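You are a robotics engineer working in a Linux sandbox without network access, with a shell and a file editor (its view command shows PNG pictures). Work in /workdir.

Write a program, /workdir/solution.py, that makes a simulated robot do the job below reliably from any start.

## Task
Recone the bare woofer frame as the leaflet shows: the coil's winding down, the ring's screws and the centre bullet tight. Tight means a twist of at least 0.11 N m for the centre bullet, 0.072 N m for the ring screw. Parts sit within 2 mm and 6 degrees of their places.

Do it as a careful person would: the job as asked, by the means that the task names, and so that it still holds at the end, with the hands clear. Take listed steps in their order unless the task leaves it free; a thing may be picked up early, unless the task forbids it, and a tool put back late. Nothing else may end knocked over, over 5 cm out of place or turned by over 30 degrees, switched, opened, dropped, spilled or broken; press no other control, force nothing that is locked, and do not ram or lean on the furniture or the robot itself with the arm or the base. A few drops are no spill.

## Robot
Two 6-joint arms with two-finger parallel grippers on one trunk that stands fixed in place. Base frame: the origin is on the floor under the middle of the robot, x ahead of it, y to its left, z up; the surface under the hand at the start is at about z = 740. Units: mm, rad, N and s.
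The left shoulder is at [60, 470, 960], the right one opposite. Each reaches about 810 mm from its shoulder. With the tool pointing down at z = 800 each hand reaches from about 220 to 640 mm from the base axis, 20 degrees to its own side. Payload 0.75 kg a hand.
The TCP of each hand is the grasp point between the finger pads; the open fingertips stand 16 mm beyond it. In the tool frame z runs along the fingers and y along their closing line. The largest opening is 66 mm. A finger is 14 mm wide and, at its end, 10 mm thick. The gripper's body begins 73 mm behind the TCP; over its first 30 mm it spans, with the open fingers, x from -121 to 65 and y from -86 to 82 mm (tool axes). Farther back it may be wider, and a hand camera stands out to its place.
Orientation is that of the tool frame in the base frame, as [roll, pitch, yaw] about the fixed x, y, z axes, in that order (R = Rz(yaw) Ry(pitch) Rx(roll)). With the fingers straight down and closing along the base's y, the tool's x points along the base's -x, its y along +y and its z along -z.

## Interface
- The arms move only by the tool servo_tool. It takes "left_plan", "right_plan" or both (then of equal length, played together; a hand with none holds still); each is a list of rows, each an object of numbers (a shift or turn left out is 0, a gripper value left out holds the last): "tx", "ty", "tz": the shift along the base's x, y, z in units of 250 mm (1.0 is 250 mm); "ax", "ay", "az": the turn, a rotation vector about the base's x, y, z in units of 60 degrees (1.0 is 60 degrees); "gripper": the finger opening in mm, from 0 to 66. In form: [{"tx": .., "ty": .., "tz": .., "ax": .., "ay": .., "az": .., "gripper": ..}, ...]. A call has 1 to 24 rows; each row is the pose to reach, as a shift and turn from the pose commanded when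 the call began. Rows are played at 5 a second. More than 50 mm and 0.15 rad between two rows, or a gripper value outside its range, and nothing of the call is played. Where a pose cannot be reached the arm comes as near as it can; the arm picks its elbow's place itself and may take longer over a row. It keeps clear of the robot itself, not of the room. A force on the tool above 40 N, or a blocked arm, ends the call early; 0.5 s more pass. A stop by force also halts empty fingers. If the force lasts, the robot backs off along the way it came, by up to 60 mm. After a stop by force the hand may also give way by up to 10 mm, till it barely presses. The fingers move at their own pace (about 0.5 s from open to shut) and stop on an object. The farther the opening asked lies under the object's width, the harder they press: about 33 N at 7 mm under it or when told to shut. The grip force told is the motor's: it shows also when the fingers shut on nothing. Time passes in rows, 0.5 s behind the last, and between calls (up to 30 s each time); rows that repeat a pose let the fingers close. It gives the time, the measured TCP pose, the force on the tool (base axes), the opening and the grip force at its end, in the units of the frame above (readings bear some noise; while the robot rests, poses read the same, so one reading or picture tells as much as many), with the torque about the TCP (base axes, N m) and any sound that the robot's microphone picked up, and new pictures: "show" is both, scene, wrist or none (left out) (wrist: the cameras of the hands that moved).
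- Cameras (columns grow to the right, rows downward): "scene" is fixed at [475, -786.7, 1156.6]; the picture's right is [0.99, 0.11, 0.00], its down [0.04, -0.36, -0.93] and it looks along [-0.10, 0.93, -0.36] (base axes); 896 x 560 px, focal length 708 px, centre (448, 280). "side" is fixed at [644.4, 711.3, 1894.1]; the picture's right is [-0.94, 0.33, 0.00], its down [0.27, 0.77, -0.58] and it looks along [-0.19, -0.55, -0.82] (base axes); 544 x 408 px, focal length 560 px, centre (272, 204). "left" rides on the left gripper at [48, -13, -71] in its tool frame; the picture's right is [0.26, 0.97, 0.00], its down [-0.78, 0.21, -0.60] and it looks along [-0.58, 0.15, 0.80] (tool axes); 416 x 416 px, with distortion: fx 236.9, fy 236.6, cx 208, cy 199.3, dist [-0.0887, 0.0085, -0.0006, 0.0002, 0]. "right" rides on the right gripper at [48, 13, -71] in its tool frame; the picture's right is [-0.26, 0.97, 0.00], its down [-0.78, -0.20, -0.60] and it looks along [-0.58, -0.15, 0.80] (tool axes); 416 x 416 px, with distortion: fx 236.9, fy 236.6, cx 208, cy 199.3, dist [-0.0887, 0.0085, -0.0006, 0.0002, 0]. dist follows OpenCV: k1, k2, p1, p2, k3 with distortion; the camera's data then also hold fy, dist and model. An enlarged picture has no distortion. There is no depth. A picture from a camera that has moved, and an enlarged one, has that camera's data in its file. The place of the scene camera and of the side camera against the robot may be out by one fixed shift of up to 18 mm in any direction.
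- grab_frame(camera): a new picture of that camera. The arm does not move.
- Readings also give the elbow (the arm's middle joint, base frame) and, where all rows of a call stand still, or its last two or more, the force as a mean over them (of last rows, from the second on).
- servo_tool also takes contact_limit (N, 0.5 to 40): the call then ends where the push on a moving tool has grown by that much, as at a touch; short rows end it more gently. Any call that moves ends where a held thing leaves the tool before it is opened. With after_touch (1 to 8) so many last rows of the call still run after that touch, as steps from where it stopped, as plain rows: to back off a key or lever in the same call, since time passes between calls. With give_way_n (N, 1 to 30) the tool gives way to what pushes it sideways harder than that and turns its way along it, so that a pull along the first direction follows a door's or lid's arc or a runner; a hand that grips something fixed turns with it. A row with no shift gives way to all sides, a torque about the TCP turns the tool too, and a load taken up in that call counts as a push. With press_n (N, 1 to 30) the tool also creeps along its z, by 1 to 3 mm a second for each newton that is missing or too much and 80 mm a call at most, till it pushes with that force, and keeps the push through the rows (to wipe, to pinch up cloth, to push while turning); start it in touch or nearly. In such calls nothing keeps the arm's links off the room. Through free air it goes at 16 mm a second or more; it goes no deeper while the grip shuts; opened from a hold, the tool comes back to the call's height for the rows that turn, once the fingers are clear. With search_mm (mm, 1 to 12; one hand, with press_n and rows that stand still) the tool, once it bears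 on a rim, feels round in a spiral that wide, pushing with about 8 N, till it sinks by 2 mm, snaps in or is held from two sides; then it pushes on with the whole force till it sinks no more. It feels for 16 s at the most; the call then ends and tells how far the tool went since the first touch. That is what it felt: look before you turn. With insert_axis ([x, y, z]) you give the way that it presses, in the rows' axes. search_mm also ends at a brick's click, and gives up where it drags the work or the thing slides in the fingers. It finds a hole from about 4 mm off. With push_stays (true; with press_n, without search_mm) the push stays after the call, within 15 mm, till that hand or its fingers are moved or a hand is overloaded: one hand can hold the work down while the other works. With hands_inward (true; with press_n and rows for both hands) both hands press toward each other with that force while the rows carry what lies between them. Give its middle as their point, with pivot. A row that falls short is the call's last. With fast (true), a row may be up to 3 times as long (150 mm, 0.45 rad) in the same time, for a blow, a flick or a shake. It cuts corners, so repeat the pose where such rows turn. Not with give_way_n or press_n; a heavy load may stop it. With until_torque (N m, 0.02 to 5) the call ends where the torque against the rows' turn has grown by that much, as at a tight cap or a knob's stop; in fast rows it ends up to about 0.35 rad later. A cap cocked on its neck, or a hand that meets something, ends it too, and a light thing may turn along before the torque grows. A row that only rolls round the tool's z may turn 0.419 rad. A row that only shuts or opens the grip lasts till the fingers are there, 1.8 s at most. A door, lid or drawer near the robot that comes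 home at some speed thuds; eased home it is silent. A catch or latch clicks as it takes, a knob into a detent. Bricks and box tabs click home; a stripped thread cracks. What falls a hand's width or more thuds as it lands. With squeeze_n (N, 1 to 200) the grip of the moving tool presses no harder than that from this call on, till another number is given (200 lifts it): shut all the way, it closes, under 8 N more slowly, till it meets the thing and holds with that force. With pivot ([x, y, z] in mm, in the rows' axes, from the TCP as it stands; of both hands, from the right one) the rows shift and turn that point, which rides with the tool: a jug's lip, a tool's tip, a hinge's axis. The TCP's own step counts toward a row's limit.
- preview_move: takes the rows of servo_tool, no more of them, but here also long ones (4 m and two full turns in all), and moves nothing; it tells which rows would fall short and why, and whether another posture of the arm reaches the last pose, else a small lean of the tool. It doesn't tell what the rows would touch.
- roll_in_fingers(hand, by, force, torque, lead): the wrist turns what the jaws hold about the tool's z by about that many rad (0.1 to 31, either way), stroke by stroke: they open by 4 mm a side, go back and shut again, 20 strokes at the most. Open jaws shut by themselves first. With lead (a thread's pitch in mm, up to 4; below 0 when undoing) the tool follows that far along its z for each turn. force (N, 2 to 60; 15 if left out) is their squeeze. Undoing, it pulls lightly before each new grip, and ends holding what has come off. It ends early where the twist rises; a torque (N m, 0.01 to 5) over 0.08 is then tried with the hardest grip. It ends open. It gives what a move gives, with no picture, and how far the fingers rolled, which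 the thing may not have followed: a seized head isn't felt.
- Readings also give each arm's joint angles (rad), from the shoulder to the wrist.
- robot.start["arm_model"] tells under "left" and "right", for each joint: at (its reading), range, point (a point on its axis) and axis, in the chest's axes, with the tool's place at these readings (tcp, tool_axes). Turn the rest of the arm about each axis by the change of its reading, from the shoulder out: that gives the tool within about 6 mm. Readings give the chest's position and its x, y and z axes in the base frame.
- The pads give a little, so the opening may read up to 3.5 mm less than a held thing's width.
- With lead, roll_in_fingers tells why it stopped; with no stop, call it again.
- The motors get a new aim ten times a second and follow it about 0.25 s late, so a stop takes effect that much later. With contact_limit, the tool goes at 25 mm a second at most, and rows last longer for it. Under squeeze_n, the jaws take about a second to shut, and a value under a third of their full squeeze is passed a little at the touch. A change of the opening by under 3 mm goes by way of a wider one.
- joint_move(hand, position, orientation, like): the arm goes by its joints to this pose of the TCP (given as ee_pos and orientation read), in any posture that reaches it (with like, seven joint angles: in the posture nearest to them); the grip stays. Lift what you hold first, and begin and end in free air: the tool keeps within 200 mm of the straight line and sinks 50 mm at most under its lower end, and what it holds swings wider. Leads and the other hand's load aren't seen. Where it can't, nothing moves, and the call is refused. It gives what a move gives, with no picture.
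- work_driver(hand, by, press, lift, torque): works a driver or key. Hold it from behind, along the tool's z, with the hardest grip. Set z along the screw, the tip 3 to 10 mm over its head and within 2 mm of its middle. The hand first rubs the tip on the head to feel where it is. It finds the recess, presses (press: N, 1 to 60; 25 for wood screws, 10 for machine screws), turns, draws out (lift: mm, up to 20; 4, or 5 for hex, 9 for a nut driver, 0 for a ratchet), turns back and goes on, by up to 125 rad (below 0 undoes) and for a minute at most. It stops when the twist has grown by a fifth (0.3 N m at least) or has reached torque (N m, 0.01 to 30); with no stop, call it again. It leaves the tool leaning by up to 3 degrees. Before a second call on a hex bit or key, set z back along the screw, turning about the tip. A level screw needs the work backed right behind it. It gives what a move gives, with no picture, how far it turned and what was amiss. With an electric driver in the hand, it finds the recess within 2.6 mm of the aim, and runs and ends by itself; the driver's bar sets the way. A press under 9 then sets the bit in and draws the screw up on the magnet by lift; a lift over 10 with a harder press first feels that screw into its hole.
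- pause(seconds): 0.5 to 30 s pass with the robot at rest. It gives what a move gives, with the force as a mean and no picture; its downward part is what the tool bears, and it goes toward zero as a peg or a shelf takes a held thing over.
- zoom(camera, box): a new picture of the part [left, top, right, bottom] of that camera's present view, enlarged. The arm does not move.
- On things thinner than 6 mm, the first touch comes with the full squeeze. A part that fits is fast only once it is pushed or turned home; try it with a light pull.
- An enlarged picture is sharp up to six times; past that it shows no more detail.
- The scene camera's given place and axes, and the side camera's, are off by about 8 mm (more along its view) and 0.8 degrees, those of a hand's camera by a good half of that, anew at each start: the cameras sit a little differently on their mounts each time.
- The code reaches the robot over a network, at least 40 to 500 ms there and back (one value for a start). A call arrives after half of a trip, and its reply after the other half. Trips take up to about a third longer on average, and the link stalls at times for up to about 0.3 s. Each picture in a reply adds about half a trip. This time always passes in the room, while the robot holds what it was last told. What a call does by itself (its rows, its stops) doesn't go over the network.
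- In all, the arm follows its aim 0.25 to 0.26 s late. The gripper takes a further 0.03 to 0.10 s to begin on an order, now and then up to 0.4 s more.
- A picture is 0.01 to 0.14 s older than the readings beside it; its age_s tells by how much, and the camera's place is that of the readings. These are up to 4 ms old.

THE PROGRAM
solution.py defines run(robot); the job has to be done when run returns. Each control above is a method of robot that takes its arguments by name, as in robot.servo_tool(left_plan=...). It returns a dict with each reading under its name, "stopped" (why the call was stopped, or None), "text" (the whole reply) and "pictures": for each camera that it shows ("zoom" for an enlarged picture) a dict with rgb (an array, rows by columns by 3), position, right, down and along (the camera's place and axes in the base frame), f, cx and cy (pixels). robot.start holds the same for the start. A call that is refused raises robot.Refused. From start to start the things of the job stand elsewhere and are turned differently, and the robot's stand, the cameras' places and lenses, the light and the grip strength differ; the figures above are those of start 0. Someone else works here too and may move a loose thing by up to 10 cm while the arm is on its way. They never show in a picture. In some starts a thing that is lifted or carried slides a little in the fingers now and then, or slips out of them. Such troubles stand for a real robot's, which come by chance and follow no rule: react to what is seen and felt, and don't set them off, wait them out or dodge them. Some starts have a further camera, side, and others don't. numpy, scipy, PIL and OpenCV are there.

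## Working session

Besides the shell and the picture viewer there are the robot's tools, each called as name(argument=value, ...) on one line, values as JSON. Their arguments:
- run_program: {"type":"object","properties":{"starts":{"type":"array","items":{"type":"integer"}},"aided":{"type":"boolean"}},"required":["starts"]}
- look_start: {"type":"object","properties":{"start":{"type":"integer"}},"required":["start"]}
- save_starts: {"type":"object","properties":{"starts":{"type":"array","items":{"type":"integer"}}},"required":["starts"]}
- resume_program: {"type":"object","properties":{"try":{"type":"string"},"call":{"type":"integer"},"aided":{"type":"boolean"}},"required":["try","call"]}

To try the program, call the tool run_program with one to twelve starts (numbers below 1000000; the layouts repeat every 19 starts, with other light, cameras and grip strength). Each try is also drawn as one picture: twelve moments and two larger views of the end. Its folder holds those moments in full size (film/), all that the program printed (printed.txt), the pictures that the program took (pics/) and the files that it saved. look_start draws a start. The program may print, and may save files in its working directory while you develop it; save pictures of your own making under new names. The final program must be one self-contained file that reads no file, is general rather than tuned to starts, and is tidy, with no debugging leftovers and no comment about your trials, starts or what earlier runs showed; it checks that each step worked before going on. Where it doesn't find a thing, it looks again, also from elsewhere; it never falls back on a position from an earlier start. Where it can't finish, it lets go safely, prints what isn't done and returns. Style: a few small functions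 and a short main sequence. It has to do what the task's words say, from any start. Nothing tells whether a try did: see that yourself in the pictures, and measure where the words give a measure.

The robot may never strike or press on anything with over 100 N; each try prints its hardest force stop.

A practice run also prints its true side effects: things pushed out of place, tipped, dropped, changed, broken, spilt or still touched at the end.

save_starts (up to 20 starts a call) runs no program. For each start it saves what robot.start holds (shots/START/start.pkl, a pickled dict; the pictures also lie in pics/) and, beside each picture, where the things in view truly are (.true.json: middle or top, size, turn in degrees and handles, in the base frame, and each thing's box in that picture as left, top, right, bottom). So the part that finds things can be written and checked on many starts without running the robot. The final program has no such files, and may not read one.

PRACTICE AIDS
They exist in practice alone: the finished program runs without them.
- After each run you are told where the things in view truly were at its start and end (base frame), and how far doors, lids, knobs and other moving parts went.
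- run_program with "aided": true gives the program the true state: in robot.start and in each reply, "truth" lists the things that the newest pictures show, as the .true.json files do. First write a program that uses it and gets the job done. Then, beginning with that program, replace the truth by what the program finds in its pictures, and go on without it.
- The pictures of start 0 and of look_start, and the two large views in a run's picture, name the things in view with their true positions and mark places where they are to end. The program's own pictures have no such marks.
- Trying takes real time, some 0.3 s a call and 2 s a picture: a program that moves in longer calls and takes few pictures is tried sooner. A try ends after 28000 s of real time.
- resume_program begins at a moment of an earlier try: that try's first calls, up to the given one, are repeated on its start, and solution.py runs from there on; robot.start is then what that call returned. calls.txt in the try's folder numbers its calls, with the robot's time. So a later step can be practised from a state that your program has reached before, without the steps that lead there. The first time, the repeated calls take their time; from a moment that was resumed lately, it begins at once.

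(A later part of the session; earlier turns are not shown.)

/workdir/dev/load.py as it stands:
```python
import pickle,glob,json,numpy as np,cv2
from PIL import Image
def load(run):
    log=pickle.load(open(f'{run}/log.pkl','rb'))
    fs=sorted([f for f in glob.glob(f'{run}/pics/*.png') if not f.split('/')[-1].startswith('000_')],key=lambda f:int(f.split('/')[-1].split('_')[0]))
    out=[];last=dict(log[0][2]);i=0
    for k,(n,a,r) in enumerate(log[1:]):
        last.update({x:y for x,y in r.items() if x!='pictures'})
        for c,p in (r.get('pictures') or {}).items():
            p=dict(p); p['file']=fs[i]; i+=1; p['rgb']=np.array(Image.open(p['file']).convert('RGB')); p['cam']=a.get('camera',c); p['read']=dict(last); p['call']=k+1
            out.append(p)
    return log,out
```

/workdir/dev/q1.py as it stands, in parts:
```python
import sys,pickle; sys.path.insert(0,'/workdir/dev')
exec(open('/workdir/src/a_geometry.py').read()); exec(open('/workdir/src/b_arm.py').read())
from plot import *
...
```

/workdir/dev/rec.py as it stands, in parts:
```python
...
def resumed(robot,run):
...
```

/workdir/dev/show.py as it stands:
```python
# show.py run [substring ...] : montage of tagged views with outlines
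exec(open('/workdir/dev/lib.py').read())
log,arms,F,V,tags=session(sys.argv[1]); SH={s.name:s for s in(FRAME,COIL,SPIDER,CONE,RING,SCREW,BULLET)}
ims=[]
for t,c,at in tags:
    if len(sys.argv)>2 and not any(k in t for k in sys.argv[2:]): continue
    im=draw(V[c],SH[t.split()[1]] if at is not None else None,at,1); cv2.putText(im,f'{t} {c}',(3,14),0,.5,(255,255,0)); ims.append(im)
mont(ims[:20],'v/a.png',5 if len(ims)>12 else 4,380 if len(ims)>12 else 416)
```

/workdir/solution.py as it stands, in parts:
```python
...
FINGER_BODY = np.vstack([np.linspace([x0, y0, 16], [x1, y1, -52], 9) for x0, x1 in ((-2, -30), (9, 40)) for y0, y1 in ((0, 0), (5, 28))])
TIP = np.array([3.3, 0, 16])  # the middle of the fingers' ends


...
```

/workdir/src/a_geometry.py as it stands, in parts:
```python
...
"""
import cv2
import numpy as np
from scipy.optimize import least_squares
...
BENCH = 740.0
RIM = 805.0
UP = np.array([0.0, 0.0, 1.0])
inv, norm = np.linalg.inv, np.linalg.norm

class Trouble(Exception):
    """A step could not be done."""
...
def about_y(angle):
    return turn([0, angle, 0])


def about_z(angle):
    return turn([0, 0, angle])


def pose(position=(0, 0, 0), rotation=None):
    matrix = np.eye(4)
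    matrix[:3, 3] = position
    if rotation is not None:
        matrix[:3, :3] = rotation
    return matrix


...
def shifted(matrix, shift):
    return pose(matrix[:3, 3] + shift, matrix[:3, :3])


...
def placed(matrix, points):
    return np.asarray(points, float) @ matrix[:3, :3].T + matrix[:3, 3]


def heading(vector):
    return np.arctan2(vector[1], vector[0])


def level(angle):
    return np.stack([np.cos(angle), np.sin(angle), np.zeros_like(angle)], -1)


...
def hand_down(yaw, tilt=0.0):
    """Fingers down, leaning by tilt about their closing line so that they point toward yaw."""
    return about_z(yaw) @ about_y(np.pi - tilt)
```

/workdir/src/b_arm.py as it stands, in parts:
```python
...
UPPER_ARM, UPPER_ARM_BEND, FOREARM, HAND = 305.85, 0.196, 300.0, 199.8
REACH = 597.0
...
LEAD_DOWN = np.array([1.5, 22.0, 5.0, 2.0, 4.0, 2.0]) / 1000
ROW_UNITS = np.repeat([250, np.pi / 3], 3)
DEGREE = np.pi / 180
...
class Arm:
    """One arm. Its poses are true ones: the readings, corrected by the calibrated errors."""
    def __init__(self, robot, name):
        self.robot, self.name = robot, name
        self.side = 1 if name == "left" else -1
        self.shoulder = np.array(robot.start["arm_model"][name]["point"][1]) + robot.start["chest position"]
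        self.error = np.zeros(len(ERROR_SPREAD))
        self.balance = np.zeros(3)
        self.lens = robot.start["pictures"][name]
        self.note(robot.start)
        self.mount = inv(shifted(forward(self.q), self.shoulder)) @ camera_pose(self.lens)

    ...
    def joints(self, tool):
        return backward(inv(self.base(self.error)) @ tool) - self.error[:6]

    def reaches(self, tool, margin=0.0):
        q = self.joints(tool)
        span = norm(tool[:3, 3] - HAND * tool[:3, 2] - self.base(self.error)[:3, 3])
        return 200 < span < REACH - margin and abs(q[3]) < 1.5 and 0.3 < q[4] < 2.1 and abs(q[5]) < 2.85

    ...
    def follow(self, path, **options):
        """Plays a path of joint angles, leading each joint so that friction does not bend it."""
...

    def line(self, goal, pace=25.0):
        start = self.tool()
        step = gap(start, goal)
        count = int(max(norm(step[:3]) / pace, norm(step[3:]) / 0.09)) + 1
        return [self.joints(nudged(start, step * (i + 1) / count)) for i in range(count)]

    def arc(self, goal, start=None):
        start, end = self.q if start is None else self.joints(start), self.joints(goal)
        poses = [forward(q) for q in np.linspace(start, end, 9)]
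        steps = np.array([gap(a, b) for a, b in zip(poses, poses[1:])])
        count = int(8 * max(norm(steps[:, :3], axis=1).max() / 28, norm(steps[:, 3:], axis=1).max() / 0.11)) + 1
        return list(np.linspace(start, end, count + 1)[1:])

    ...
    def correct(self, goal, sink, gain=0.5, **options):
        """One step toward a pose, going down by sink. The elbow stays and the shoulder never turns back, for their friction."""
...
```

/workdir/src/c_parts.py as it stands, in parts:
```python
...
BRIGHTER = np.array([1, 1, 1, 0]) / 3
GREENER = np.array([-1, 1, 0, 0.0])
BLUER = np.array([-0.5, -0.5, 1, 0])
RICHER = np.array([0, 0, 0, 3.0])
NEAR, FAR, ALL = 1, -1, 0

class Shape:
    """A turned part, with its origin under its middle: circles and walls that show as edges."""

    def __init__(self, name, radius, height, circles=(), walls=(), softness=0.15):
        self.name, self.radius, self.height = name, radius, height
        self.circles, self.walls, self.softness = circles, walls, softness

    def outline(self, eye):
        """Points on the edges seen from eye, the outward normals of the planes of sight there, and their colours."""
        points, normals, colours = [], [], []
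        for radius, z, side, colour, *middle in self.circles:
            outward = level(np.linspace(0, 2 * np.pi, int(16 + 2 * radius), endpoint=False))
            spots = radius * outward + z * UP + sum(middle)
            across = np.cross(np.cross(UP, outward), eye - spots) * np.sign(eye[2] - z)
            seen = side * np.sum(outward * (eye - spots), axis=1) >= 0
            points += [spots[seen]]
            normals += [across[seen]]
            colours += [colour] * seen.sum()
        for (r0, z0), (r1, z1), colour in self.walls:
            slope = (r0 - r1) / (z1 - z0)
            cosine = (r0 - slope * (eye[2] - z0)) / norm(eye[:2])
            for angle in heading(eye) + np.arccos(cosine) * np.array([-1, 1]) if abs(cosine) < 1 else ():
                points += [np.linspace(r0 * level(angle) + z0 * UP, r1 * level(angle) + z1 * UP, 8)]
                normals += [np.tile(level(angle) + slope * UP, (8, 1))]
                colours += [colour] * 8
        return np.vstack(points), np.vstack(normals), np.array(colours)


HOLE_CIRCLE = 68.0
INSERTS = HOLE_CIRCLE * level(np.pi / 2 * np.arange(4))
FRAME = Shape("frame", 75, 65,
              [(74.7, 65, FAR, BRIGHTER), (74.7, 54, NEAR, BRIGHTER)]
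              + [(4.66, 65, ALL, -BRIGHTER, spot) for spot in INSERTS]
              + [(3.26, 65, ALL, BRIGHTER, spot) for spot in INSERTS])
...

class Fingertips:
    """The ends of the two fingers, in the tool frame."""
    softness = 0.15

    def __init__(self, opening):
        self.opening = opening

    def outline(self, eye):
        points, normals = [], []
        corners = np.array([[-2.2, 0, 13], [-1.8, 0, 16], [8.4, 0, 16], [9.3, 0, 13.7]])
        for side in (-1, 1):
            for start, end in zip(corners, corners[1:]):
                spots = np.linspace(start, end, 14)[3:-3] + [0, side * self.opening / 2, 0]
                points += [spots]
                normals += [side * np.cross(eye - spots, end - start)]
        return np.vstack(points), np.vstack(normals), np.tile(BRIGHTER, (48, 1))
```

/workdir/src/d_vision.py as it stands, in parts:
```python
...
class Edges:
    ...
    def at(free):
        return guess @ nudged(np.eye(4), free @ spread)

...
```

View /workdir/runs/014_start1/film.png

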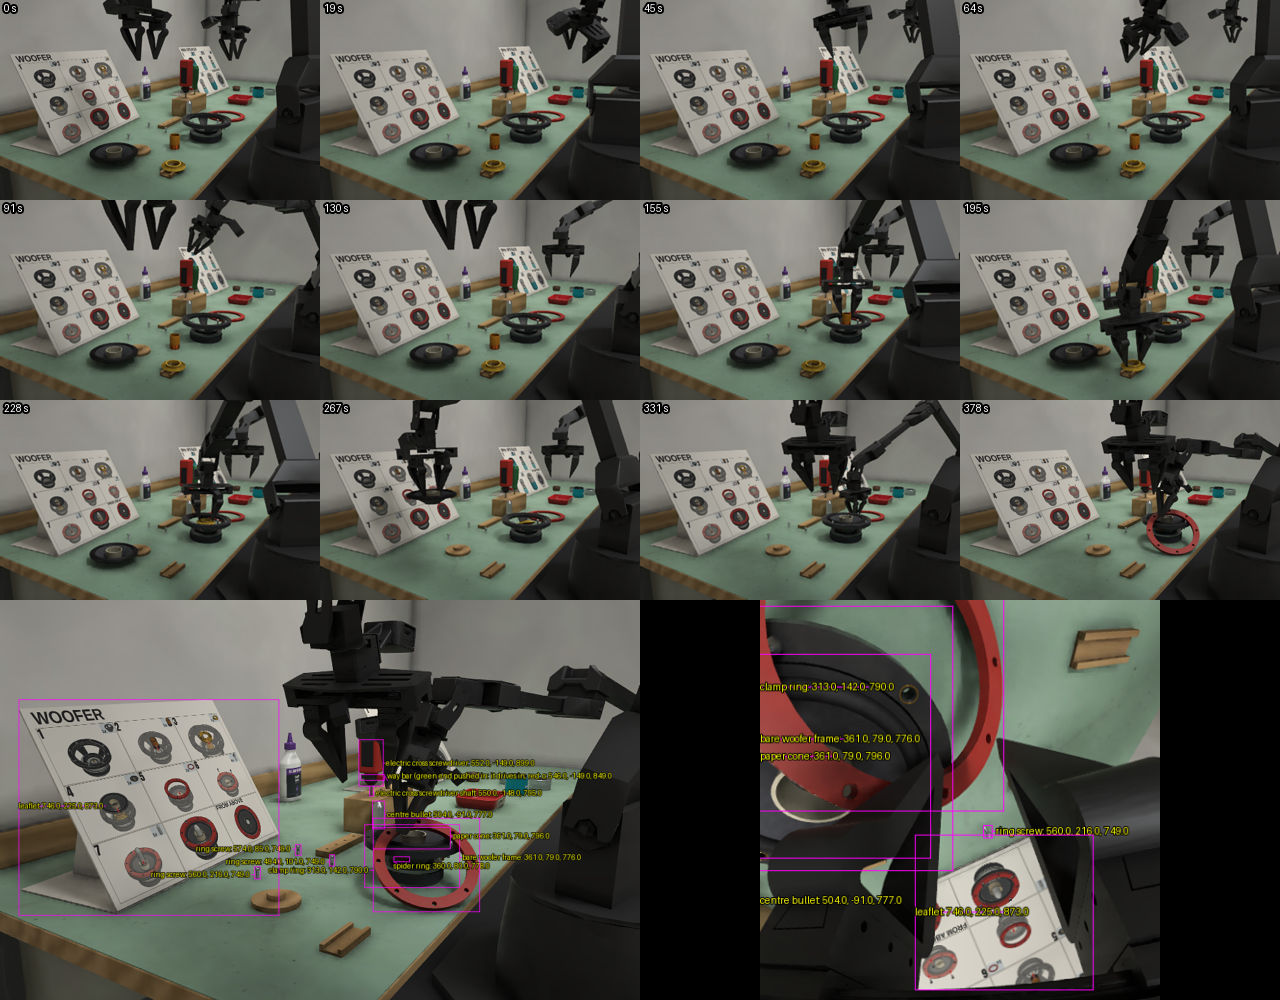

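```bash
cd /workdir; python3 - <<'E'
import pickle,numpy as np
log=pickle.load(open('runs/014_start1/log.pkl','rb'))
for i,(n,k,r) in enumerate(log):
    if n=='servo_tool' and (r['stopped'] or i<45 and i>2): print(i,list(k)[0],len(list(k.values())[0]),r['stopped'],r['right_ee_pos'],r['right_orientation'],[l for l in r['text'].split('\n') if not l.startswith(('left_','right_','clock','chest'))])
E
```

```text
3 left_plan 5 None [335.2, -167.9, 922.5] [-3.105, 0.293, -1.36] ["left joints allow a turn about the tool's z of: [2.967, -2.967]", 'stops so far: 1, the hardest at 40 N']
4 left_plan 12 None [335.2, -167.9, 922.5] [-3.105, 0.293, -1.36] ["left joints allow a turn about the tool's z of: [1.571, -4.538]", 'stops so far: 1, the hardest at 40 N']
6 right_plan 2 None [335.0, -167.6, 922.6] [-3.105, 0.297, -1.36] ["right joints allow a turn about the tool's z of: [4.189, -1.745]", 'stops so far: 1, the hardest at 40 N']
7 right_plan 2 None [337.0, -167.3, 933.8] [-3.096, 0.293, -1.358] ["right joints allow a turn about the tool's z of: [4.189, -1.745]", 'stops so far: 1, the hardest at 40 N']
8 right_plan 21 None [416.0, -126.9, 928.6] [-3.124, 0.031, 2.909] ["right joints allow a turn about the tool's z of: [1.92, -4.014]", 'stops so far: 1, the hardest at 40 N']
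9 right_plan 6 None [415.8, -125.5, 822.2] [3.12, 0.044, 2.906] ["right joints allow a turn about the tool's z of: [1.92, -4.014]", 'stops so far: 1, the hardest at 40 N']
11 right_plan 4 None [415.3, -125.7, 785.5] [3.114, 0.05, 2.911] ["right joints allow a turn about the tool's z of: [1.92, -4.014]", 'stops so far: 1, the hardest at 40 N']
13 right_plan 2 None [412.8, -127.7, 772.5] [3.124, 0.044, 2.917] ["right joints allow a turn about the tool's z of: [1.92, -4.014]", 'stops so far: 1, the hardest at 40 N']
14 right_plan 2 None [411.7, -127.7, 765.8] [3.126, 0.036, 2.916] ["right joints allow a turn about the tool's z of: [1.92, -4.014]", 'stops so far: 1, the hardest at 40 N']
15 right_plan 2 None [411.3, -127.9, 762.4] [3.128, 0.035, 2.917] ["right joints allow a turn about the tool's z of: [1.92, -4.014]", 'stops so far: 1, the hardest at 40 N']
16 right_plan 2 None [413.2, -126.1, 762.5] [3.117, 0.042, 2.917] ["right joints allow a turn about the tool's z of: [1.92, -4.014]", 'stops so far: 1, the hardest at 40 N']
17 right_plan 2 None [413.2, -126.2, 762.2] [3.117, 0.04, 2.909] ["right joints allow a turn about the tool's z of: [1.92, -4.014]", 'stops so far: 1, the hardest at 40 N']
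18 right_plan 2 None [413.2, -126.3, 762.0] [3.117, 0.04, 2.909] ["right joints allow a turn about the tool's z of: [1.92, -4.014]", 'stops so far: 1, the hardest at 40 N']
19 right_plan 2 None [412.7, -126.4, 761.8] [3.119, 0.04, 2.909] ["right joints allow a turn about the tool's z of: [1.92, -4.014]", 'stops so far: 1, the hardest at 40 N']
20 right_plan 2 None [412.5, -126.6, 761.5] [3.119, 0.04, 2.909] ["right joints allow a turn about the tool's z of: [1.92, -4.014]", 'stops so far: 1, the hardest at 40 N']
21 right_plan 2 None [412.2, -127.0, 760.4] [3.119, 0.04, 2.909] ["right joints allow a turn about the tool's z of: [1.92, -4.014]", 'stops so far: 1, the hardest at 40 N']
23 right_plan 2 None [412.1, -127.3, 760.1] [3.121, 0.038, 2.908] ["right joints allow a turn about the tool's z of: [1.92, -4.014]", 'stops so far: 1, the hardest at 40 N']
24 right_plan 2 None [412.1, -127.3, 760.1] [3.121, 0.038, 2.908] ["right joints allow a turn about the tool's z of: [1.92, -4.014]", 'stops so far: 1, the hardest at 40 N']
25 right_plan 6 None [414.8, -124.4, 823.5] [3.114, 0.042, 2.908] ["right joints allow a turn about the tool's z of: [1.92, -4.014]", 'stops so far: 1, the hardest at 40 N']
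28 right_plan 6 None [415.0, -124.9, 924.5] [3.128, 0.035, 2.899] ["right joints allow a turn about the tool's z of: [1.92, -4.014]", 'stops so far: 1, the hardest at 40 N']
29 right_plan 11 None [307.7, 67.0, 905.6] [3.126, 0.04, -2.909] ["right joints allow a turn about the tool's z of: [2.094, -3.84]", 'stops so far: 1, the hardest at 40 N']
30 right_plan 6 None [314.6, 84.6, 841.5] [3.116, 0.047, -2.899] ["right joints allow a turn about the tool's z of: [2.094, -3.84]", 'stops so far: 1, the hardest at 40 N']
33 right_plan 2 None [327.9, 115.7, 840.4] [2.984, 0.152, -2.906] ['right hand out of reach, approached as far as the arm can: row 2 (row 2: joint 2 at its end (1 is at the shoulder); short by 6.0 mm and 0.017 rad)', "right joints allow a turn about the tool's z of: [2.094, -3.84]", 'stops so far: 1, the hardest at 40 N']
34 right_plan 2 None [338.4, 131.9, 840.9] [2.909, 0.213, -2.932] ["right joints allow a turn about the tool's z of: [2.094, -3.84]", 'stops so far: 1, the hardest at 40 N']
35 right_plan 2 None [338.2, 142.9, 831.0] [2.869, 0.243, -2.927] ["right joints allow a turn about the tool's z of: [2.094, -3.84]", 'stops so far: 1, the hardest at 40 N']
36 right_plan 2 None [340.6, 149.1, 840.9] [2.836, 0.263, -2.932] ["right joints allow a turn about the tool's z of: [2.094, -3.84]", 'stops so far: 1, the hardest at 40 N']
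37 right_plan 2 None [341.1, 150.8, 832.5] [2.827, 0.269, -2.936] ["right joints allow a turn about the tool's z of: [2.094, -3.84]", 'stops so far: 1, the hardest at 40 N']
38 right_plan 2 None [343.3, 152.2, 837.4] [2.819, 0.274, -2.941] ["right joints allow a turn about the tool's z of: [2.094, -3.84]", 'stops so far: 1, the hardest at 40 N']
39 right_plan 2 None [343.0, 152.1, 833.0] [2.819, 0.272, -2.939] ["right joints allow a turn about the tool's z of: [2.094, -3.84]", 'stops so far: 1, the hardest at 40 N']
40 right_plan 2 None [343.0, 152.2, 833.0] [2.819, 0.272, -2.939] ["right joints allow a turn about the tool's z of: [2.094, -3.84]", 'stops so far: 1, the hardest at 40 N']
41 right_plan 2 stopped in row 2 (right hand): the held thing left the tool; the commanded pose is now the measured one [346.2, 154.4, 839.8] [2.805, 0.285, -2.946] ["right joints allow a turn about the tool's z of: [2.094, -3.84]", 'stops so far: 1, the hardest at 40 N', 'stopped in row 2 (right hand): the held thing left the tool; the commanded pose is now the measured one']
42 right_plan 2 None [345.4, 152.0, 836.3] [2.817, 0.279, -2.944] ["right joints allow a turn about the tool's z of: [2.094, -3.84]", 'stops so far: 1, the hardest at 40 N']
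43 right_plan 2 None [343.7, 151.5, 830.3] [2.824, 0.274, -2.941] ["right joints allow a turn about the tool's z of: [2.094, -3.84]", 'stops so far: 1, the hardest at 40 N']
44 right_plan 2 None [344.5, 153.1, 837.0] [2.814, 0.281, -2.944] ["right joints allow a turn about the tool's z of: [2.094, -3.84]", 'stops so far: 1, the hardest at 40 N']
```

View /workdir/v/a.png

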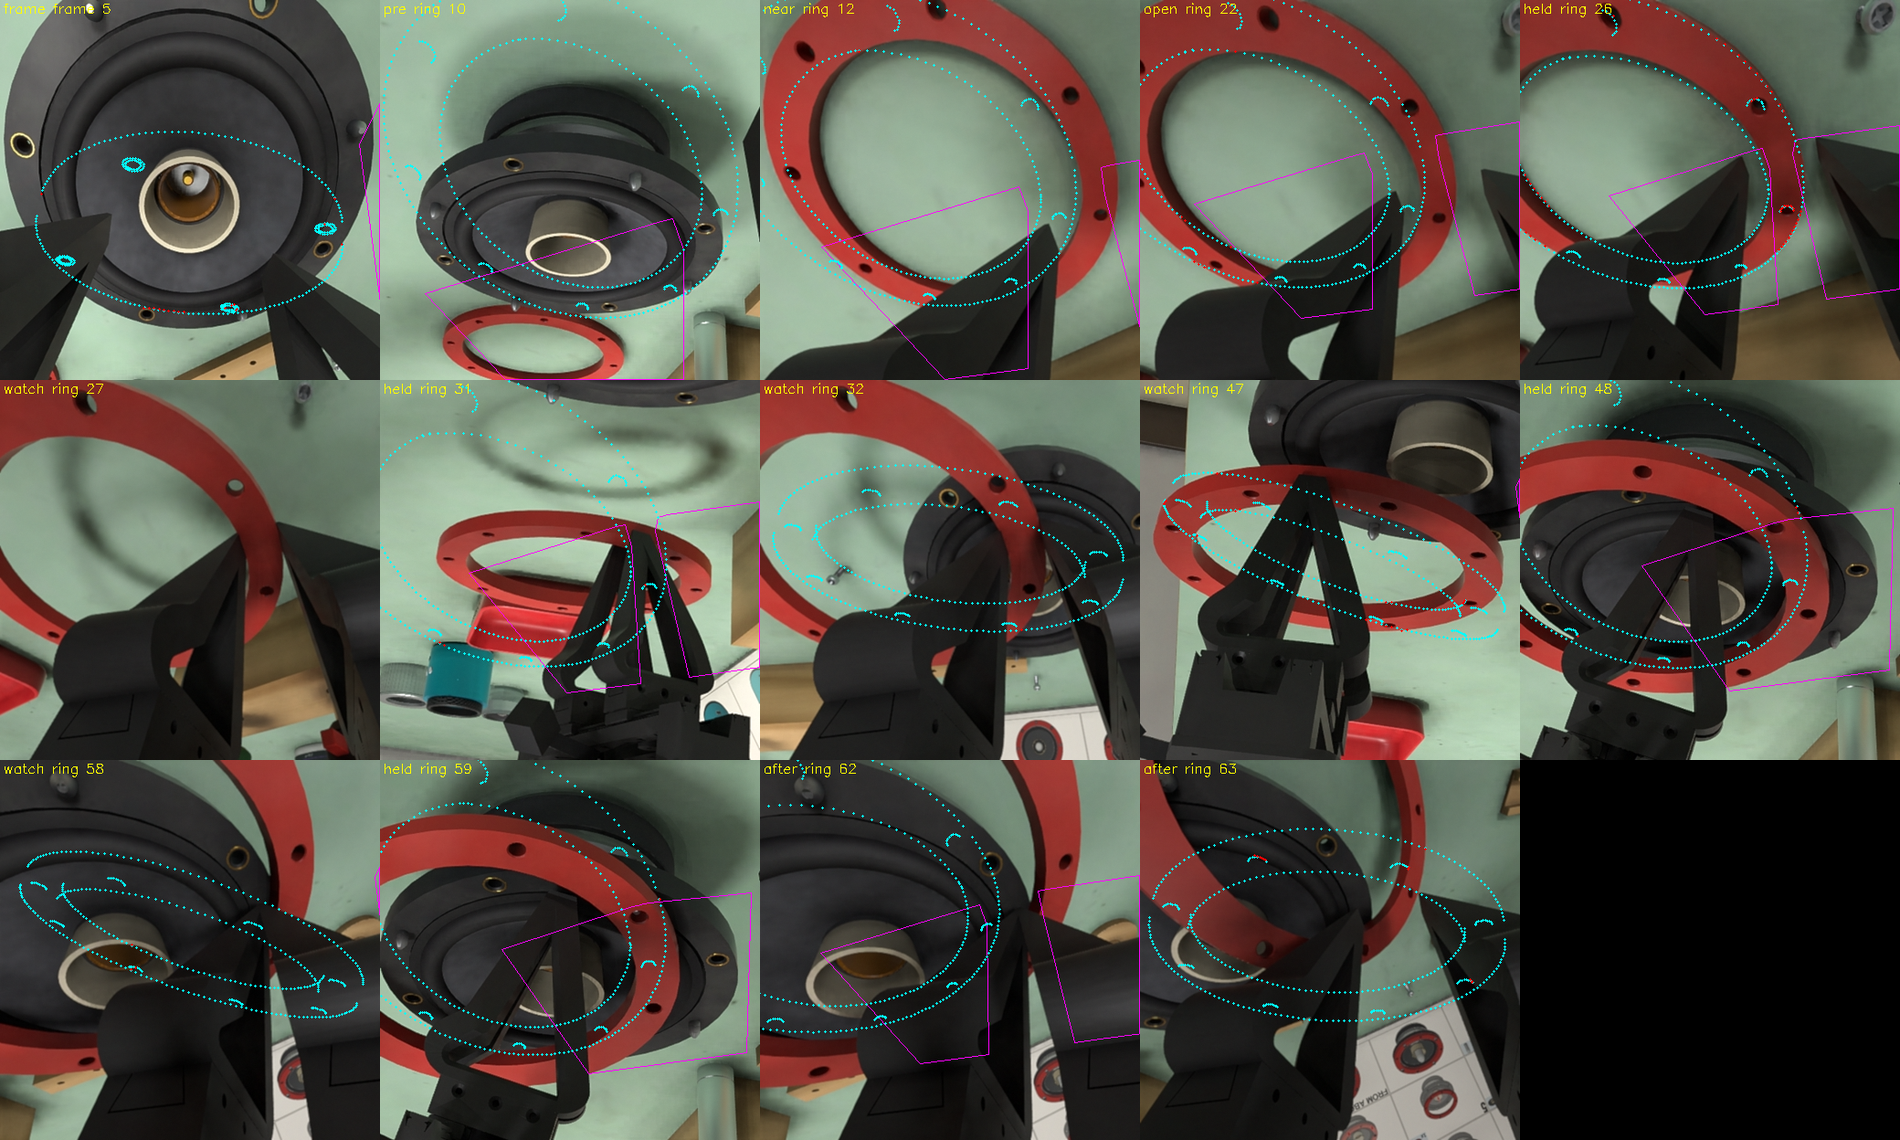

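```bash
cd /workdir; python3 - <<'E'
import pickle,numpy as np
log=pickle.load(open('runs/012_start1/log.pkl','rb'))
for i,(n,k,r) in enumerate(log):
    if n=='servo_tool' and r['stopped']: 
        print(i,list(k)[0],r['stopped'],r['right_ee_pos'],r['right_orientation'],r['left_ee_pos'],r['right_wrist_force']); print(log[i-1][2].get('right_ee_pos'),log[i-2][2].get('right_ee_pos'),log[i-2][2].get('right_orientation'))
E
sed -i 's/    out=\[\];last=dict(log\[0\]\[2\]);i=0/    n=sum(len(r.get("pictures") or {}) for _,_,r in log[1:]); fs=fs[len(fs)-n:]\n    out=[];last=dict(log[0][2]);i=0/' dev/load.py; python3 dev/show.py runs/014_start1 frame pre near open held
```

```text
(no output)
```

View /workdir/v/a.png

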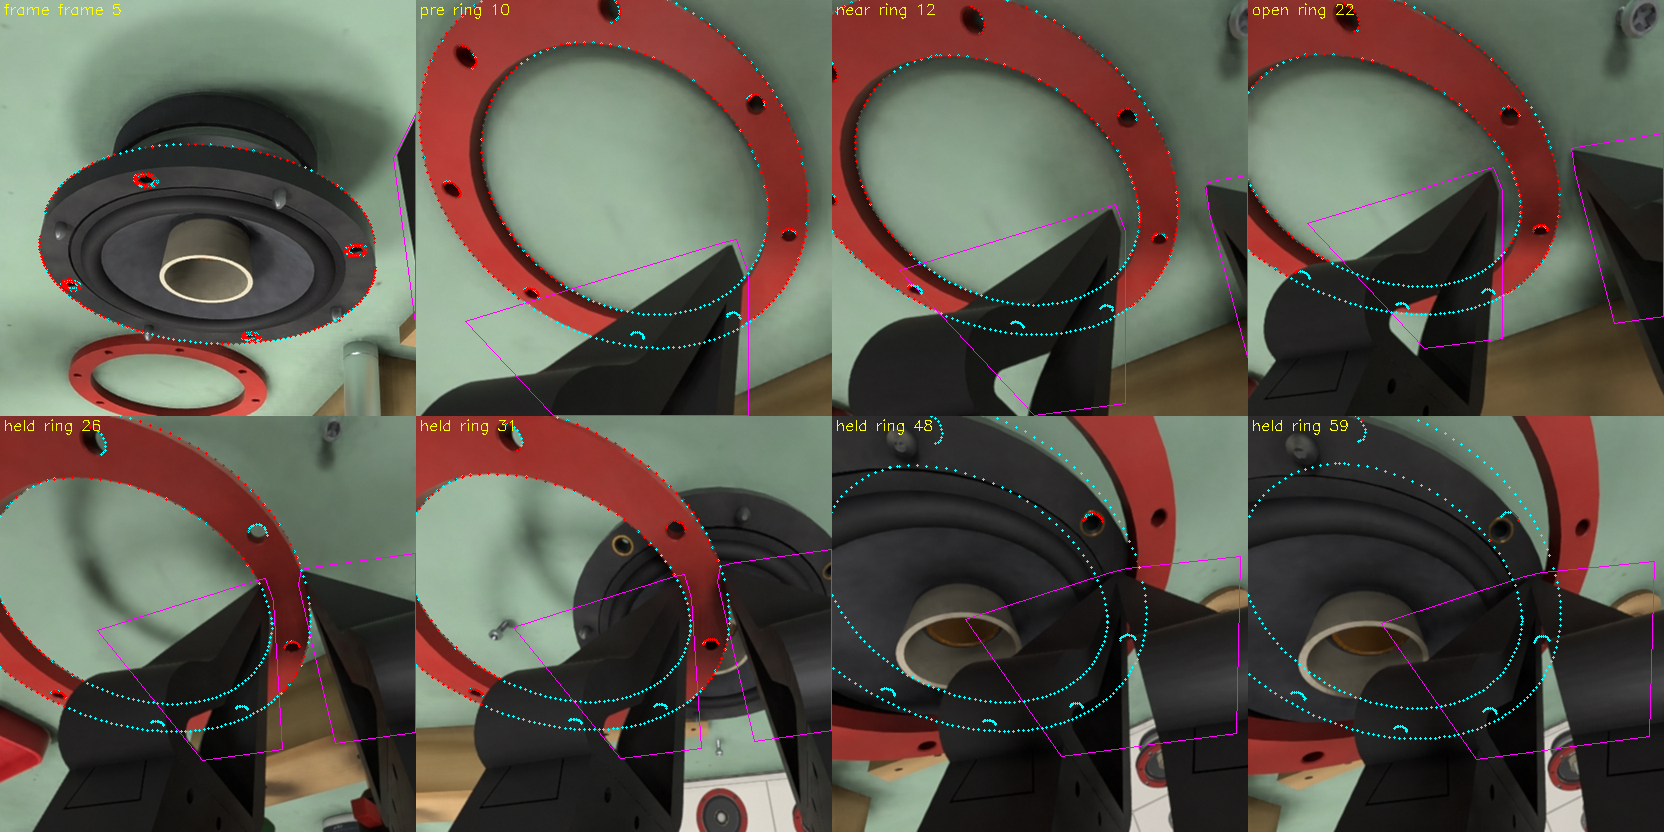

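```bash
cd /workdir; python3 - <<'E'
import pickle,numpy as np
for run in ('012','014'):
  log=pickle.load(open(f'runs/{run}_start1/log.pkl','rb')); last=None
  for i,(n,k,r) in enumerate(log):
    s=[l for l in r.get('text','').split('\n') if 'stop' in l]
    d=[(t['centre'],t['yaw']) for t in r.get('truth',[]) if t['name']=='electric cross screwdriver']
    if s and i<8 or (d and d!=last): print(run,i,n,s,d)
    last=d or last
E
diff <(head -181 runs/012_start1/calls.txt) <(head -181 runs/014_start1/calls.txt) | head -20; sed -n 178,188p runs/014_start1/calls.txt
```

```text
012 0 start [] [([549.0, -148.0, 899.0], -90.0)]
014 0 start [] [([549.0, -148.0, 899.0], -90.0)]
014 2 pause ['stops so far: 1, the hardest at 40 N'] [([549.0, -148.0, 899.0], -90.0)]
014 3 servo_tool ['stops so far: 1, the hardest at 40 N'] [([549.0, -148.0, 899.0], -90.0)]
014 4 servo_tool ['stops so far: 1, the hardest at 40 N'] [([549.0, -148.0, 899.0], -90.0)]
014 6 servo_tool ['stops so far: 1, the hardest at 40 N'] [([549.0, -148.0, 899.0], -90.0)]
014 7 servo_tool ['stops so far: 1, the hardest at 40 N'] [([549.0, -148.0, 899.0], -90.0)]
014 9 servo_tool ['stops so far: 1, the hardest at 40 N'] [([553.0, -149.0, 899.0], -86.0)]
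014 11 servo_tool ['stops so far: 1, the hardest at 40 N'] [([552.0, -149.0, 899.0], -84.0)]
3,181c3,181
< 3 13.6 s servo_tool
< 4 15.2 s servo_tool
< 5 15.5 s zoom
< 6 18.3 s servo_tool
< 7 18.6 s zoom
< 8 19.1 s zoom
< 9 22.1 s servo_tool
< 10 22.4 s zoom
< 11 25.9 s servo_tool
< 12 26.2 s zoom
< 13 30.1 s servo_tool
< 14 30.4 s zoom
< 15 34.8 s servo_tool
< 16 35.0 s zoom
< 17 35.5 s zoom
< 18 40.2 s servo_tool
< 19 40.5 s zoom
< 20 45.6 s servo_tool
< 21 45.9 s zoom
178 293.8 s servo_tool
179 295.2 s servo_tool
180 297.0 s servo_tool
181 297.3 s zoom
182 298.7 s pause
183 300.5 s servo_tool
184 303.7 s servo_tool
185 304.0 s zoom
186 305.9 s servo_tool
187 307.1 s servo_tool
188 312.1 s servo_tool
```

```bash
cd /workdir
cat > src/f_planning.py <<'E'


# ---------------------------------------------------------------- keeping clear

def box_points(low, high, spacing=20):
    """Points on the faces of a box."""
    axes = [np.linspace(a, b, int((b - a) / spacing) + 2) for a, b in zip(low, high)]
    points = np.stack(np.meshgrid(*axes), -1).reshape(-1, 3)
    return points[((points == low) | (points == high)).any(axis=1)]


HAND_BODY = np.vstack([box_points(*box) for box in (
    ((-47, -86, -108), (37, 86, -73)), ((35, -28, -95), (65, 28, -66)),
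    ((-132, -30, -165), (-40, 30, -95)), ((-35, -30, -225), (30, 30, -108)))])
FINGER_BODY = np.vstack([np.linspace([x0, y0, 16], [x1, y1, -52], 9) for x0, x1 in ((-2, -30), (9, 40)) for y0, y1 in ((0, 0), (5, 28))])


def hand_points(arm, tool, opening):
    """Points on the fingers, the hand, what it holds and the forearm's underside."""
    q, finger = arm.joints(tool), FINGER_BODY + [0, opening / 2, 0]
    elbow = arm.shoulder + about_z(q[0]) @ (UPPER_ARM * about_y(q[1] + UPPER_ARM_BEND)[:, 2])
    forearm = np.linspace(placed(tool, [0, 0, -HAND]), elbow, 12)[:, None] + 25 * np.vstack([level(q[0] + np.array([-1.57, 1.57])), -UP])
    load = [placed(arm.load.at, arm.load.shape.hull())] if arm.load else []
    return np.vstack([placed(tool, np.vstack([finger, finger * [1, -1, 1], HAND_BODY, *load])), forearm.reshape(-1, 3)])


class Part:
    """A thing of the job, where it was last seen."""

    def __init__(self, shape, at):
        self.shape, self.at = shape, at

    def middle(self):
        return placed(self.at, self.shape.height / 2 * UP)

    def post(self):
        """The upright cylinder (x, y, radius, top) that holds it."""
        hull = placed(self.at, self.shape.hull())
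        return (*self.middle()[:2], norm((hull - self.middle())[:, :2], axis=1).max(), hull[:, 2].max())


class Room:
    """What stands on the bench: loose parts, fixtures as upright cylinders, and the leaflet's foot as x over y."""

    def __init__(self):
        self.parts, self.fixtures, self.leaflet = [], [(0, 0, 2000, TALLEST)], ([0], [900])

    def crowding(self, points, skip=(), margin=20.0):
        """0 where the points keep the margin from everything, 1 or more where they touch something."""
        x, y, z = points.T
        posts = np.array(self.fixtures + [part.post() for part in self.parts if part not in skip]).T[:, :, None]
        gaps = np.vstack([np.maximum(np.hypot(x - posts[0], y - posts[1]) - posts[2], z - posts[3]),
                          np.maximum(x - 225, z - 850),
                          np.maximum(0.87 * (np.interp(y, *self.leaflet) + 0.55 * (z - BENCH) - x), z - 1010)])
        return np.sum(np.maximum(1 - gaps.min(axis=1) / margin, 0) ** 3)


def lifted(arm, tool, height):
    """The pose raised to this height, and drawn toward the shoulder as far as the reach needs."""
    tool = shifted(tool, max(0, height - tool[2, 3]) * UP)
    wrist = placed(tool, [0, 0, -HAND]) - arm.shoulder
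    return shifted(tool, -level(heading(wrist)) * max(0, norm(wrist[:2]) - np.sqrt((REACH - 8) ** 2 - wrist[2] ** 2)))


def travel(arm, room, goal):
    """Goes up, across and down to a pose, no higher than is needed to keep clear."""
    routes, start = [], arm.tool()
    for height in (830, 870, 910, 960, 1010, 1060, 1110):
        first, second = lifted(arm, start, height), lifted(arm, goal, height)
        legs = [arm.line(first), arm.arc(second, first), arm.line(goal, start=second)]
        crowding = max(room.crowding(hand_points(arm, arm.tool(q), arm.opening), margin=35) for leg in legs for q in leg)
        routes.append((crowding + height / 5000, legs))
    for leg in min(routes, key=lambda route: route[0])[1]:
        if abs(leg[-1] - arm.q).max() > 0.02 and not arm.follow(leg):
            raise Trouble(f"the {arm.name} arm was stopped on its way: {arm.reply['stopped']}")


def standoff(tool):
    """Where the hand waits and looks before it goes in."""
    return shifted(tool @ pose([0, 0, -50]), 15 * UP)


def strain(arm, room, tool, opening, skip):
    """How ill a working pose suits: 1 or more where it is out of reach or touches something."""
    if not (arm.reaches(tool) and arm.reaches(standoff(tool), -4)):
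        return np.inf
    q, stretch = arm.joints(tool), norm(placed(tool, [0, 0, -HAND]) - arm.shoulder)
    passing = [tool, standoff(tool)] + [lifted(arm, standoff(tool), height) for height in (900, 960, 1020)]
    crowding = max(room.crowding(hand_points(arm, at, opening), skip) for at in passing)
    return crowding + 0.02 * abs(q[3]) + 0.015 * abs(q[5]) + 0.2 * max(0, (stretch - 560) / 37) ** 2


def easiest(arm, room, shape, at, grip, skip):
    """Of the part's like poses at this place, the one that suits a grip best, with its strain."""
    spins = [at @ pose(rotation=about_z(2 * np.pi * i / shape.spins)) for i in range(shape.spins)]
    return min(((strain(arm, room, spun @ grip, shape.width + 14, skip), spun) for spun in spins), key=lambda option: option[0])


def grips(shape):
    """Tool poses in the part's frame that hold it, each with its tilt."""
    for tilt in np.radians([0, 8, 16, 24, 32, 40, 50, -15, -30]):
        for side in (-1, 1) if shape is RING else (0,):
            rotation = hand_down(0, tilt)
            spot = np.array([0, side * 66.7, shape.grip_height + 2.5 * abs(np.sin(tilt))])
            yield tilt, pose(spot - rotation @ TIP, rotation)


def plan(arms, room, part, goal, frame):
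    """The arm, the grip and the part's like pose that best serve both to pick it up and to set it at goal."""
    options = []
    for arm in arms:
        for tilt, grip in grips(part.shape):
            picking, spun = easiest(arm, room, part.shape, part.at, grip, [part])
            if picking < 1.2:
                setting, _ = easiest(arm, room, part.shape, goal, grip, [part, frame])
                options.append((picking + setting + 0.4 * abs(tilt), arm, grip, spun))
    cost, *best = min(options, key=lambda option: option[0], default=(np.inf,))
    if cost > 2.5:
        raise Trouble(f"no arm can take the {part.shape.name} to its place")
    return best
E
python3 - <<'E'
s=open('/workdir/src/b_arm.py').read()
s=s.replace('''    def line(self, goal, pace=25.0):
        start = self.tool()
''','''    def line(self, goal, pace=25.0, start=None):
        start = self.tool() if start is None else start
''')
s=s.replace('''        self.balance = np.zeros(3)
''','''        self.balance = np.zeros(3)
        self.load = None
''')
s=s.replace('''ROW_UNITS =''','''TIP = np.array([3.3, 0, 16])  # the middle of the fingers' ends
ROW_UNITS =''')
open('/workdir/src/b_arm.py','w').write(s)
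s=open('/workdir/src/a_geometry.py').read()
s=s.replace("RIM = 805.0\n","RIM = 805.0\nTALLEST = 970.0\n")
open('/workdir/src/a_geometry.py','w').write(s)
s=open('/workdir/src/c_parts.py').read()
a=s.index('class Shape'); b=s.index('    def outline')
s=s[:a]+'''@dataclass(eq=False)
class Shape:
    """A turned part, with its origin under its middle."""
    name: str
    radius: float
    height: float
    circles: list  # edges: radius, z, side that shows, colour, and a middle if off the axis
    walls: list = ()  # silhouettes: (radius, z) at both ends, colour
    grip_height: float = 0  # where the fingers end on it
    width: float = 0  # how wide it is there
    entry: float = 0  # how high its bottom is over the frame's foot when it first meets the woofer
    seat: float = 0  # and when it is home
    spins: int = 24
    softness: float = 0.15

    def hull(self):
        rim = self.radius * level(np.linspace(0, 2 * np.pi, 16, endpoint=False))
        return np.vstack([rim, rim + self.height * UP])

'''+s[b:]
a=s.index('FRAME = Shape'); b=s.index('class Fingertips')
s=s[:a]+'''FRAME = Shape("frame", 75, 72,
              [(74.7, 65, FAR, BRIGHTER), (74.7, 54, NEAR, BRIGHTER)]
              + [(4.66, 65, ALL, -BRIGHTER, spot) for spot in INSERTS] + [(3.26, 65, ALL, BRIGHTER, spot) for spot in INSERTS])
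COIL = Shape("coil", 14.5, 40, [(14.3, 40, FAR, BLUER), (12.4, 40, ALL, BRIGHTER), (14.3, 1, NEAR, GREENER)],
             [((14.3, 2), (14.3, 38), GREENER)], grip_height=27, width=28.6, entry=26, seat=12)
SPIDER = Shape("spider", 29, 8, [(28.6, 2, FAR, BLUER), (28.7, 0.3, NEAR, BLUER), (18.5, 8, ALL, -BRIGHTER), (15, 8, ALL, BRIGHTER)],
               grip_height=3.3, width=37, entry=52, seat=34)
CONE = Shape("cone", 61.5, 28, [(61.2, 22, FAR, BRIGHTER), (61.2, 19.5, NEAR, BRIGHTER), (21, 28, ALL, -BRIGHTER), (18.5, 28, ALL, BRIGHTER)],
             grip_height=17, width=42, entry=52, seat=42)
RING = Shape("ring", 75, 8,
             [(74.8, 7.6, FAR, GREENER), (74.8, 0, NEAR, GREENER), (58.6, 7.6, NEAR, -GREENER), (58.6, 0, FAR, -GREENER)]
             + [(3.3, 7.6, NEAR, BRIGHTER, spot) for spot in HOLE_CIRCLE * level(np.pi / 4 * np.arange(0.5, 8))],
             grip_height=2.5, width=16.2, entry=72, seat=65, spins=8)
SCREW = Shape("screw", 4.4, 18, [(4.1, 17.3, FAR, RICHER), (2.2, 0.3, NEAR, RICHER)], [((2.3, 0.5), (2.3, 8), RICHER)],
              grip_height=13, width=8.6, entry=73, seat=59, softness=0.35)
BULLET = Shape("bullet", 11.5, 74, [(7, 70.5, FAR, RICHER)],
               [((11.5, 58), (9.5, 66), RICHER), ((9.5, 66), (7, 70.5), RICHER), ((11.5, 12), (11.5, 56), BRIGHTER)],
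               grip_height=48, width=23, entry=52, seat=26, softness=0.6)


'''+s[b:]
open('/workdir/src/c_parts.py','w').write(s)
s=open('/workdir/src/a_geometry.py').read()
s=s.replace('import cv2\n','from dataclasses import dataclass\n\nimport cv2\n')
open('/workdir/src/a_geometry.py','w').write(s)
E
cat > dev/q12.py <<'E'
exec(open('/workdir/dev/lib.py').read())
import time
exec(open('/workdir/dev/aid.py').read())
class RR: pass
for n in range(19):
    st=pickle.load(open(f'shots/{n}/start.pkl','rb')); R=RR(); R.start=st
    T={}
    for f in glob.glob(f'shots/{n}/pics/*.true.json'):
        for t in json.load(open(f))['things']: T[t['name'],tuple(t['centre'])]=t
    arms=[Arm(R,'left'),Arm(R,'right')]; room=Room(); frame=true_room(room,list(T.values())); t0=time.time(); s=f'{n} n={len(room.parts)}'
    k=0
    for shape in (COIL,SPIDER,CONE,RING,SCREW,BULLET):
        for p in [p for p in room.parts if p.shape is shape]:
            goal=frame.at@pose([0,0,shape.seat],about_z(np.pi/8))
            if shape is SCREW: goal=frame.at@pose(INSERTS[k]+[0,0,65]); k+=1
            try:
                a,g,sp=plan(arms,room,p,goal,frame); c1=strain(a,room,sp@g,shape.width+14,[p]); c2=easiest(a,room,shape,goal,g,[p,frame])[0]
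                s+=f' {shape.name[:3]}:{a.name[0]}{np.degrees(np.arcsin(g[0,2])):.0f}({c1:.1f},{c2:.1f})'
            except Trouble: s+=f' {shape.name[:3]}:XX'
            room.parts.remove(p)
    print(s,round(time.time()-t0),'s')
E
cat > dev/aid.py <<'E'
NAMES={'bare woofer frame':FRAME,'voice coil':COIL,'spider ring':SPIDER,'paper cone':CONE,'clamp ring':RING,'ring screw':SCREW,'centre bullet':BULLET}
def true_room(room,T):
    room.parts=[];room.fixtures=[];frame=None
    for t in T:
        c=np.array(t['centre'],float)
        if t['name'] in NAMES:
            sh=NAMES[t['name']]; p=Part(sh,pose(c-[0,0,sh.height/2],about_z(np.radians(t['yaw']+(45 if sh is FRAME else 22.5))))); room.parts.append(p); p.tilt=t.get('tilt',0)
            if sh is FRAME: frame=p
        if t['name']=='electric cross screwdriver':
            x,y=c[:2]; room.fixtures=[(x,y,32,967),(x,y-86,20,938)]+[(x,y+d,36,796) for d in (25,-10,-45,-80,-115)]
        if t['name']=='leaflet':
            d=level(np.radians(t['yaw'])); n=level(np.radians(t['yaw']-90)); e=[c+n*t['size'][1]/2+s*210*d for s in(1,-1)]
            room.leaflet=([e[0][1]-41,e[0][1]-40,e[1][1]+40,e[1][1]+41],[900,e[0][0],e[1][0],900])
    return frame
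E
python3 dev/q12.py
```

```text
0 n=10 coi:l8(0.0,0.0) spi:l8(0.0,0.0) con:l8(0.0,0.0) rin:r0(0.0,0.0) scr:r0(0.1,0.0) scr:l16(0.0,0.0) scr:r32(0.1,0.0) scr:r-30(0.0,0.0) bul:XX 17 s
1 n=10 coi:l0(0.0,0.0) spi:l0(0.0,0.0) con:l0(0.0,0.0) rin:r0(0.0,0.0) scr:l24(0.0,0.0) scr:l16(0.1,0.0) scr:l0(0.0,0.0) scr:l0(0.0,0.0) bul:r-30(0.1,0.0) 19 s
2 n=10 coi:l0(0.0,0.0) spi:l0(0.0,0.0) con:l0(0.0,0.0) rin:r16(0.0,0.1) scr:r8(0.0,0.0) scr:l0(0.0,0.0) scr:l8(0.1,0.0) scr:r32(0.0,0.0) bul:l0(0.0,0.0) 21 s
3 n=10 coi:l8(0.0,0.1) spi:l8(0.0,0.1) con:l16(0.0,0.0) rin:r0(0.0,0.0) scr:l8(0.0,0.0) scr:l16(0.0,0.0) scr:r0(0.0,0.0) scr:l8(0.0,0.0) bul:l32(0.0,0.0) 16 s
4 n=10 coi:l0(0.0,0.0) spi:l0(0.0,0.0) con:l0(0.0,0.0) rin:r0(0.0,0.0) scr:l16(0.0,0.1) scr:r40(0.4,0.0) scr:r16(0.0,0.0) scr:r8(0.0,0.0) bul:l24(0.0,0.0) 16 s
5 n=10 coi:l0(0.0,0.0) spi:l0(0.0,0.0) con:l0(0.0,0.0) rin:r0(0.0,0.0) scr:r8(0.0,0.0) scr:l24(0.1,0.0) scr:r16(0.0,0.1) scr:r8(0.0,0.0) bul:l16(0.0,0.0) 20 s
6 n=10 coi:r0(0.0,0.0) spi:r24(0.1,0.0) con:l32(0.0,0.0) rin:r0(0.0,0.0) scr:r16(0.3,0.0) scr:r16(0.1,0.0) scr:r8(0.1,0.0) scr:r24(0.0,0.0) bul:r24(0.0,0.0) 17 s
7 n=10 coi:l8(0.0,0.0) spi:l8(0.0,0.0) con:l8(0.0,0.0) rin:r0(0.0,0.0) scr:l0(0.1,0.0) scr:r0(0.0,0.0) scr:l24(0.0,0.0) scr:l8(0.0,0.0) bul:r0(0.0,0.0) 20 s
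8 n=10 coi:r16(0.0,0.0) spi:l16(0.0,0.0) con:l16(0.0,0.0) rin:r0(0.0,0.0) scr:l8(0.1,0.0) scr:r0(0.0,0.0) scr:r0(0.1,0.0) scr:r0(0.0,0.0) bul:r16(0.0,0.0) 20 s
9 n=10 coi:l8(0.0,0.0) spi:l8(0.0,0.0) con:l8(0.0,0.0) rin:r0(0.0,0.0) scr:r16(0.0,0.0) scr:l8(0.0,0.0) scr:l8(0.0,0.0) scr:r8(0.0,0.0) bul:l24(0.0,0.0) 20 s
10 n=10 coi:l0(0.0,0.0) spi:l0(0.0,0.0) con:l0(0.0,0.0) rin:r0(0.0,0.0) scr:l16(0.0,0.0) scr:r32(0.1,0.0) scr:r8(0.0,0.0) scr:r8(0.0,0.0) bul:l0(0.0,0.0) 18 s
11 n=10 coi:l0(0.0,0.0) spi:l-15(0.0,0.0) con:l0(0.0,0.0) rin:r0(0.0,0.0) scr:r0(0.1,0.0) scr:XX scr:l0(0.0,0.0) scr:r32(0.0,0.0) bul:l8(0.0,0.0) 19 s
12 n=10 coi:r32(0.0,0.0) spi:l8(0.0,0.0) con:l8(0.0,0.0) rin:r0(0.0,0.0) scr:r16(0.1,0.0) scr:r8(0.0,0.0) scr:r-30(0.2,0.0) scr:r16(0.0,0.0) bul:l8(0.0,0.0) 19 s
13 n=10 coi:l8(0.0,0.0) spi:l8(0.0,0.0) con:l8(0.0,0.0) rin:r0(0.0,0.0) scr:r0(0.1,0.0) scr:r0(0.1,0.0) scr:r50(0.3,0.0) scr:l32(0.0,0.0) bul:l40(0.1,0.0) 17 s
14 n=10 coi:l0(0.0,0.0) spi:l0(0.0,0.0) con:l0(0.0,0.0) rin:r0(0.0,0.0) scr:r16(0.0,0.0) scr:l0(0.0,0.0) scr:l8(0.0,0.0) scr:r0(0.0,0.0) bul:l16(0.0,0.0) 19 s
15 n=10 coi:l0(0.0,0.0) spi:l0(0.0,0.0) con:l0(0.0,0.0) rin:r24(0.0,0.0) scr:l24(0.0,0.0) scr:l8(0.0,0.0) scr:r-30(0.0,0.0) scr:l0(0.0,0.0) bul:l0(0.0,0.0) 21 s
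16 n=10 coi:l0(0.0,0.0) spi:l0(0.0,0.0) con:l0(0.0,0.0) rin:r0(0.0,0.0) scr:l8(0.0,0.0) scr:r16(0.0,0.0) scr:l0(0.0,0.0) scr:r-15(0.1,0.0) bul:l0(0.0,0.0) 18 s
17 n=10 coi:r32(0.0,0.0) spi:l8(0.0,0.0) con:l8(0.0,0.0) rin:r0(0.0,0.0) scr:r24(0.0,0.0) scr:r8(0.7,0.0) scr:r0(0.0,0.0) scr:r0(0.0,0.0) bul:r0(0.0,0.0) 16 s
18 n=10 coi:l0(0.0,0.0) spi:l0(0.0,0.0) con:l0(0.0,0.0) rin:r0(0.0,0.0) scr:l0(0.0,0.0) scr:l0(0.0,0.0) scr:l16(0.0,0.0) scr:r16(0.0,0.0) bul:l0(0.0,0.0) 19 s
```

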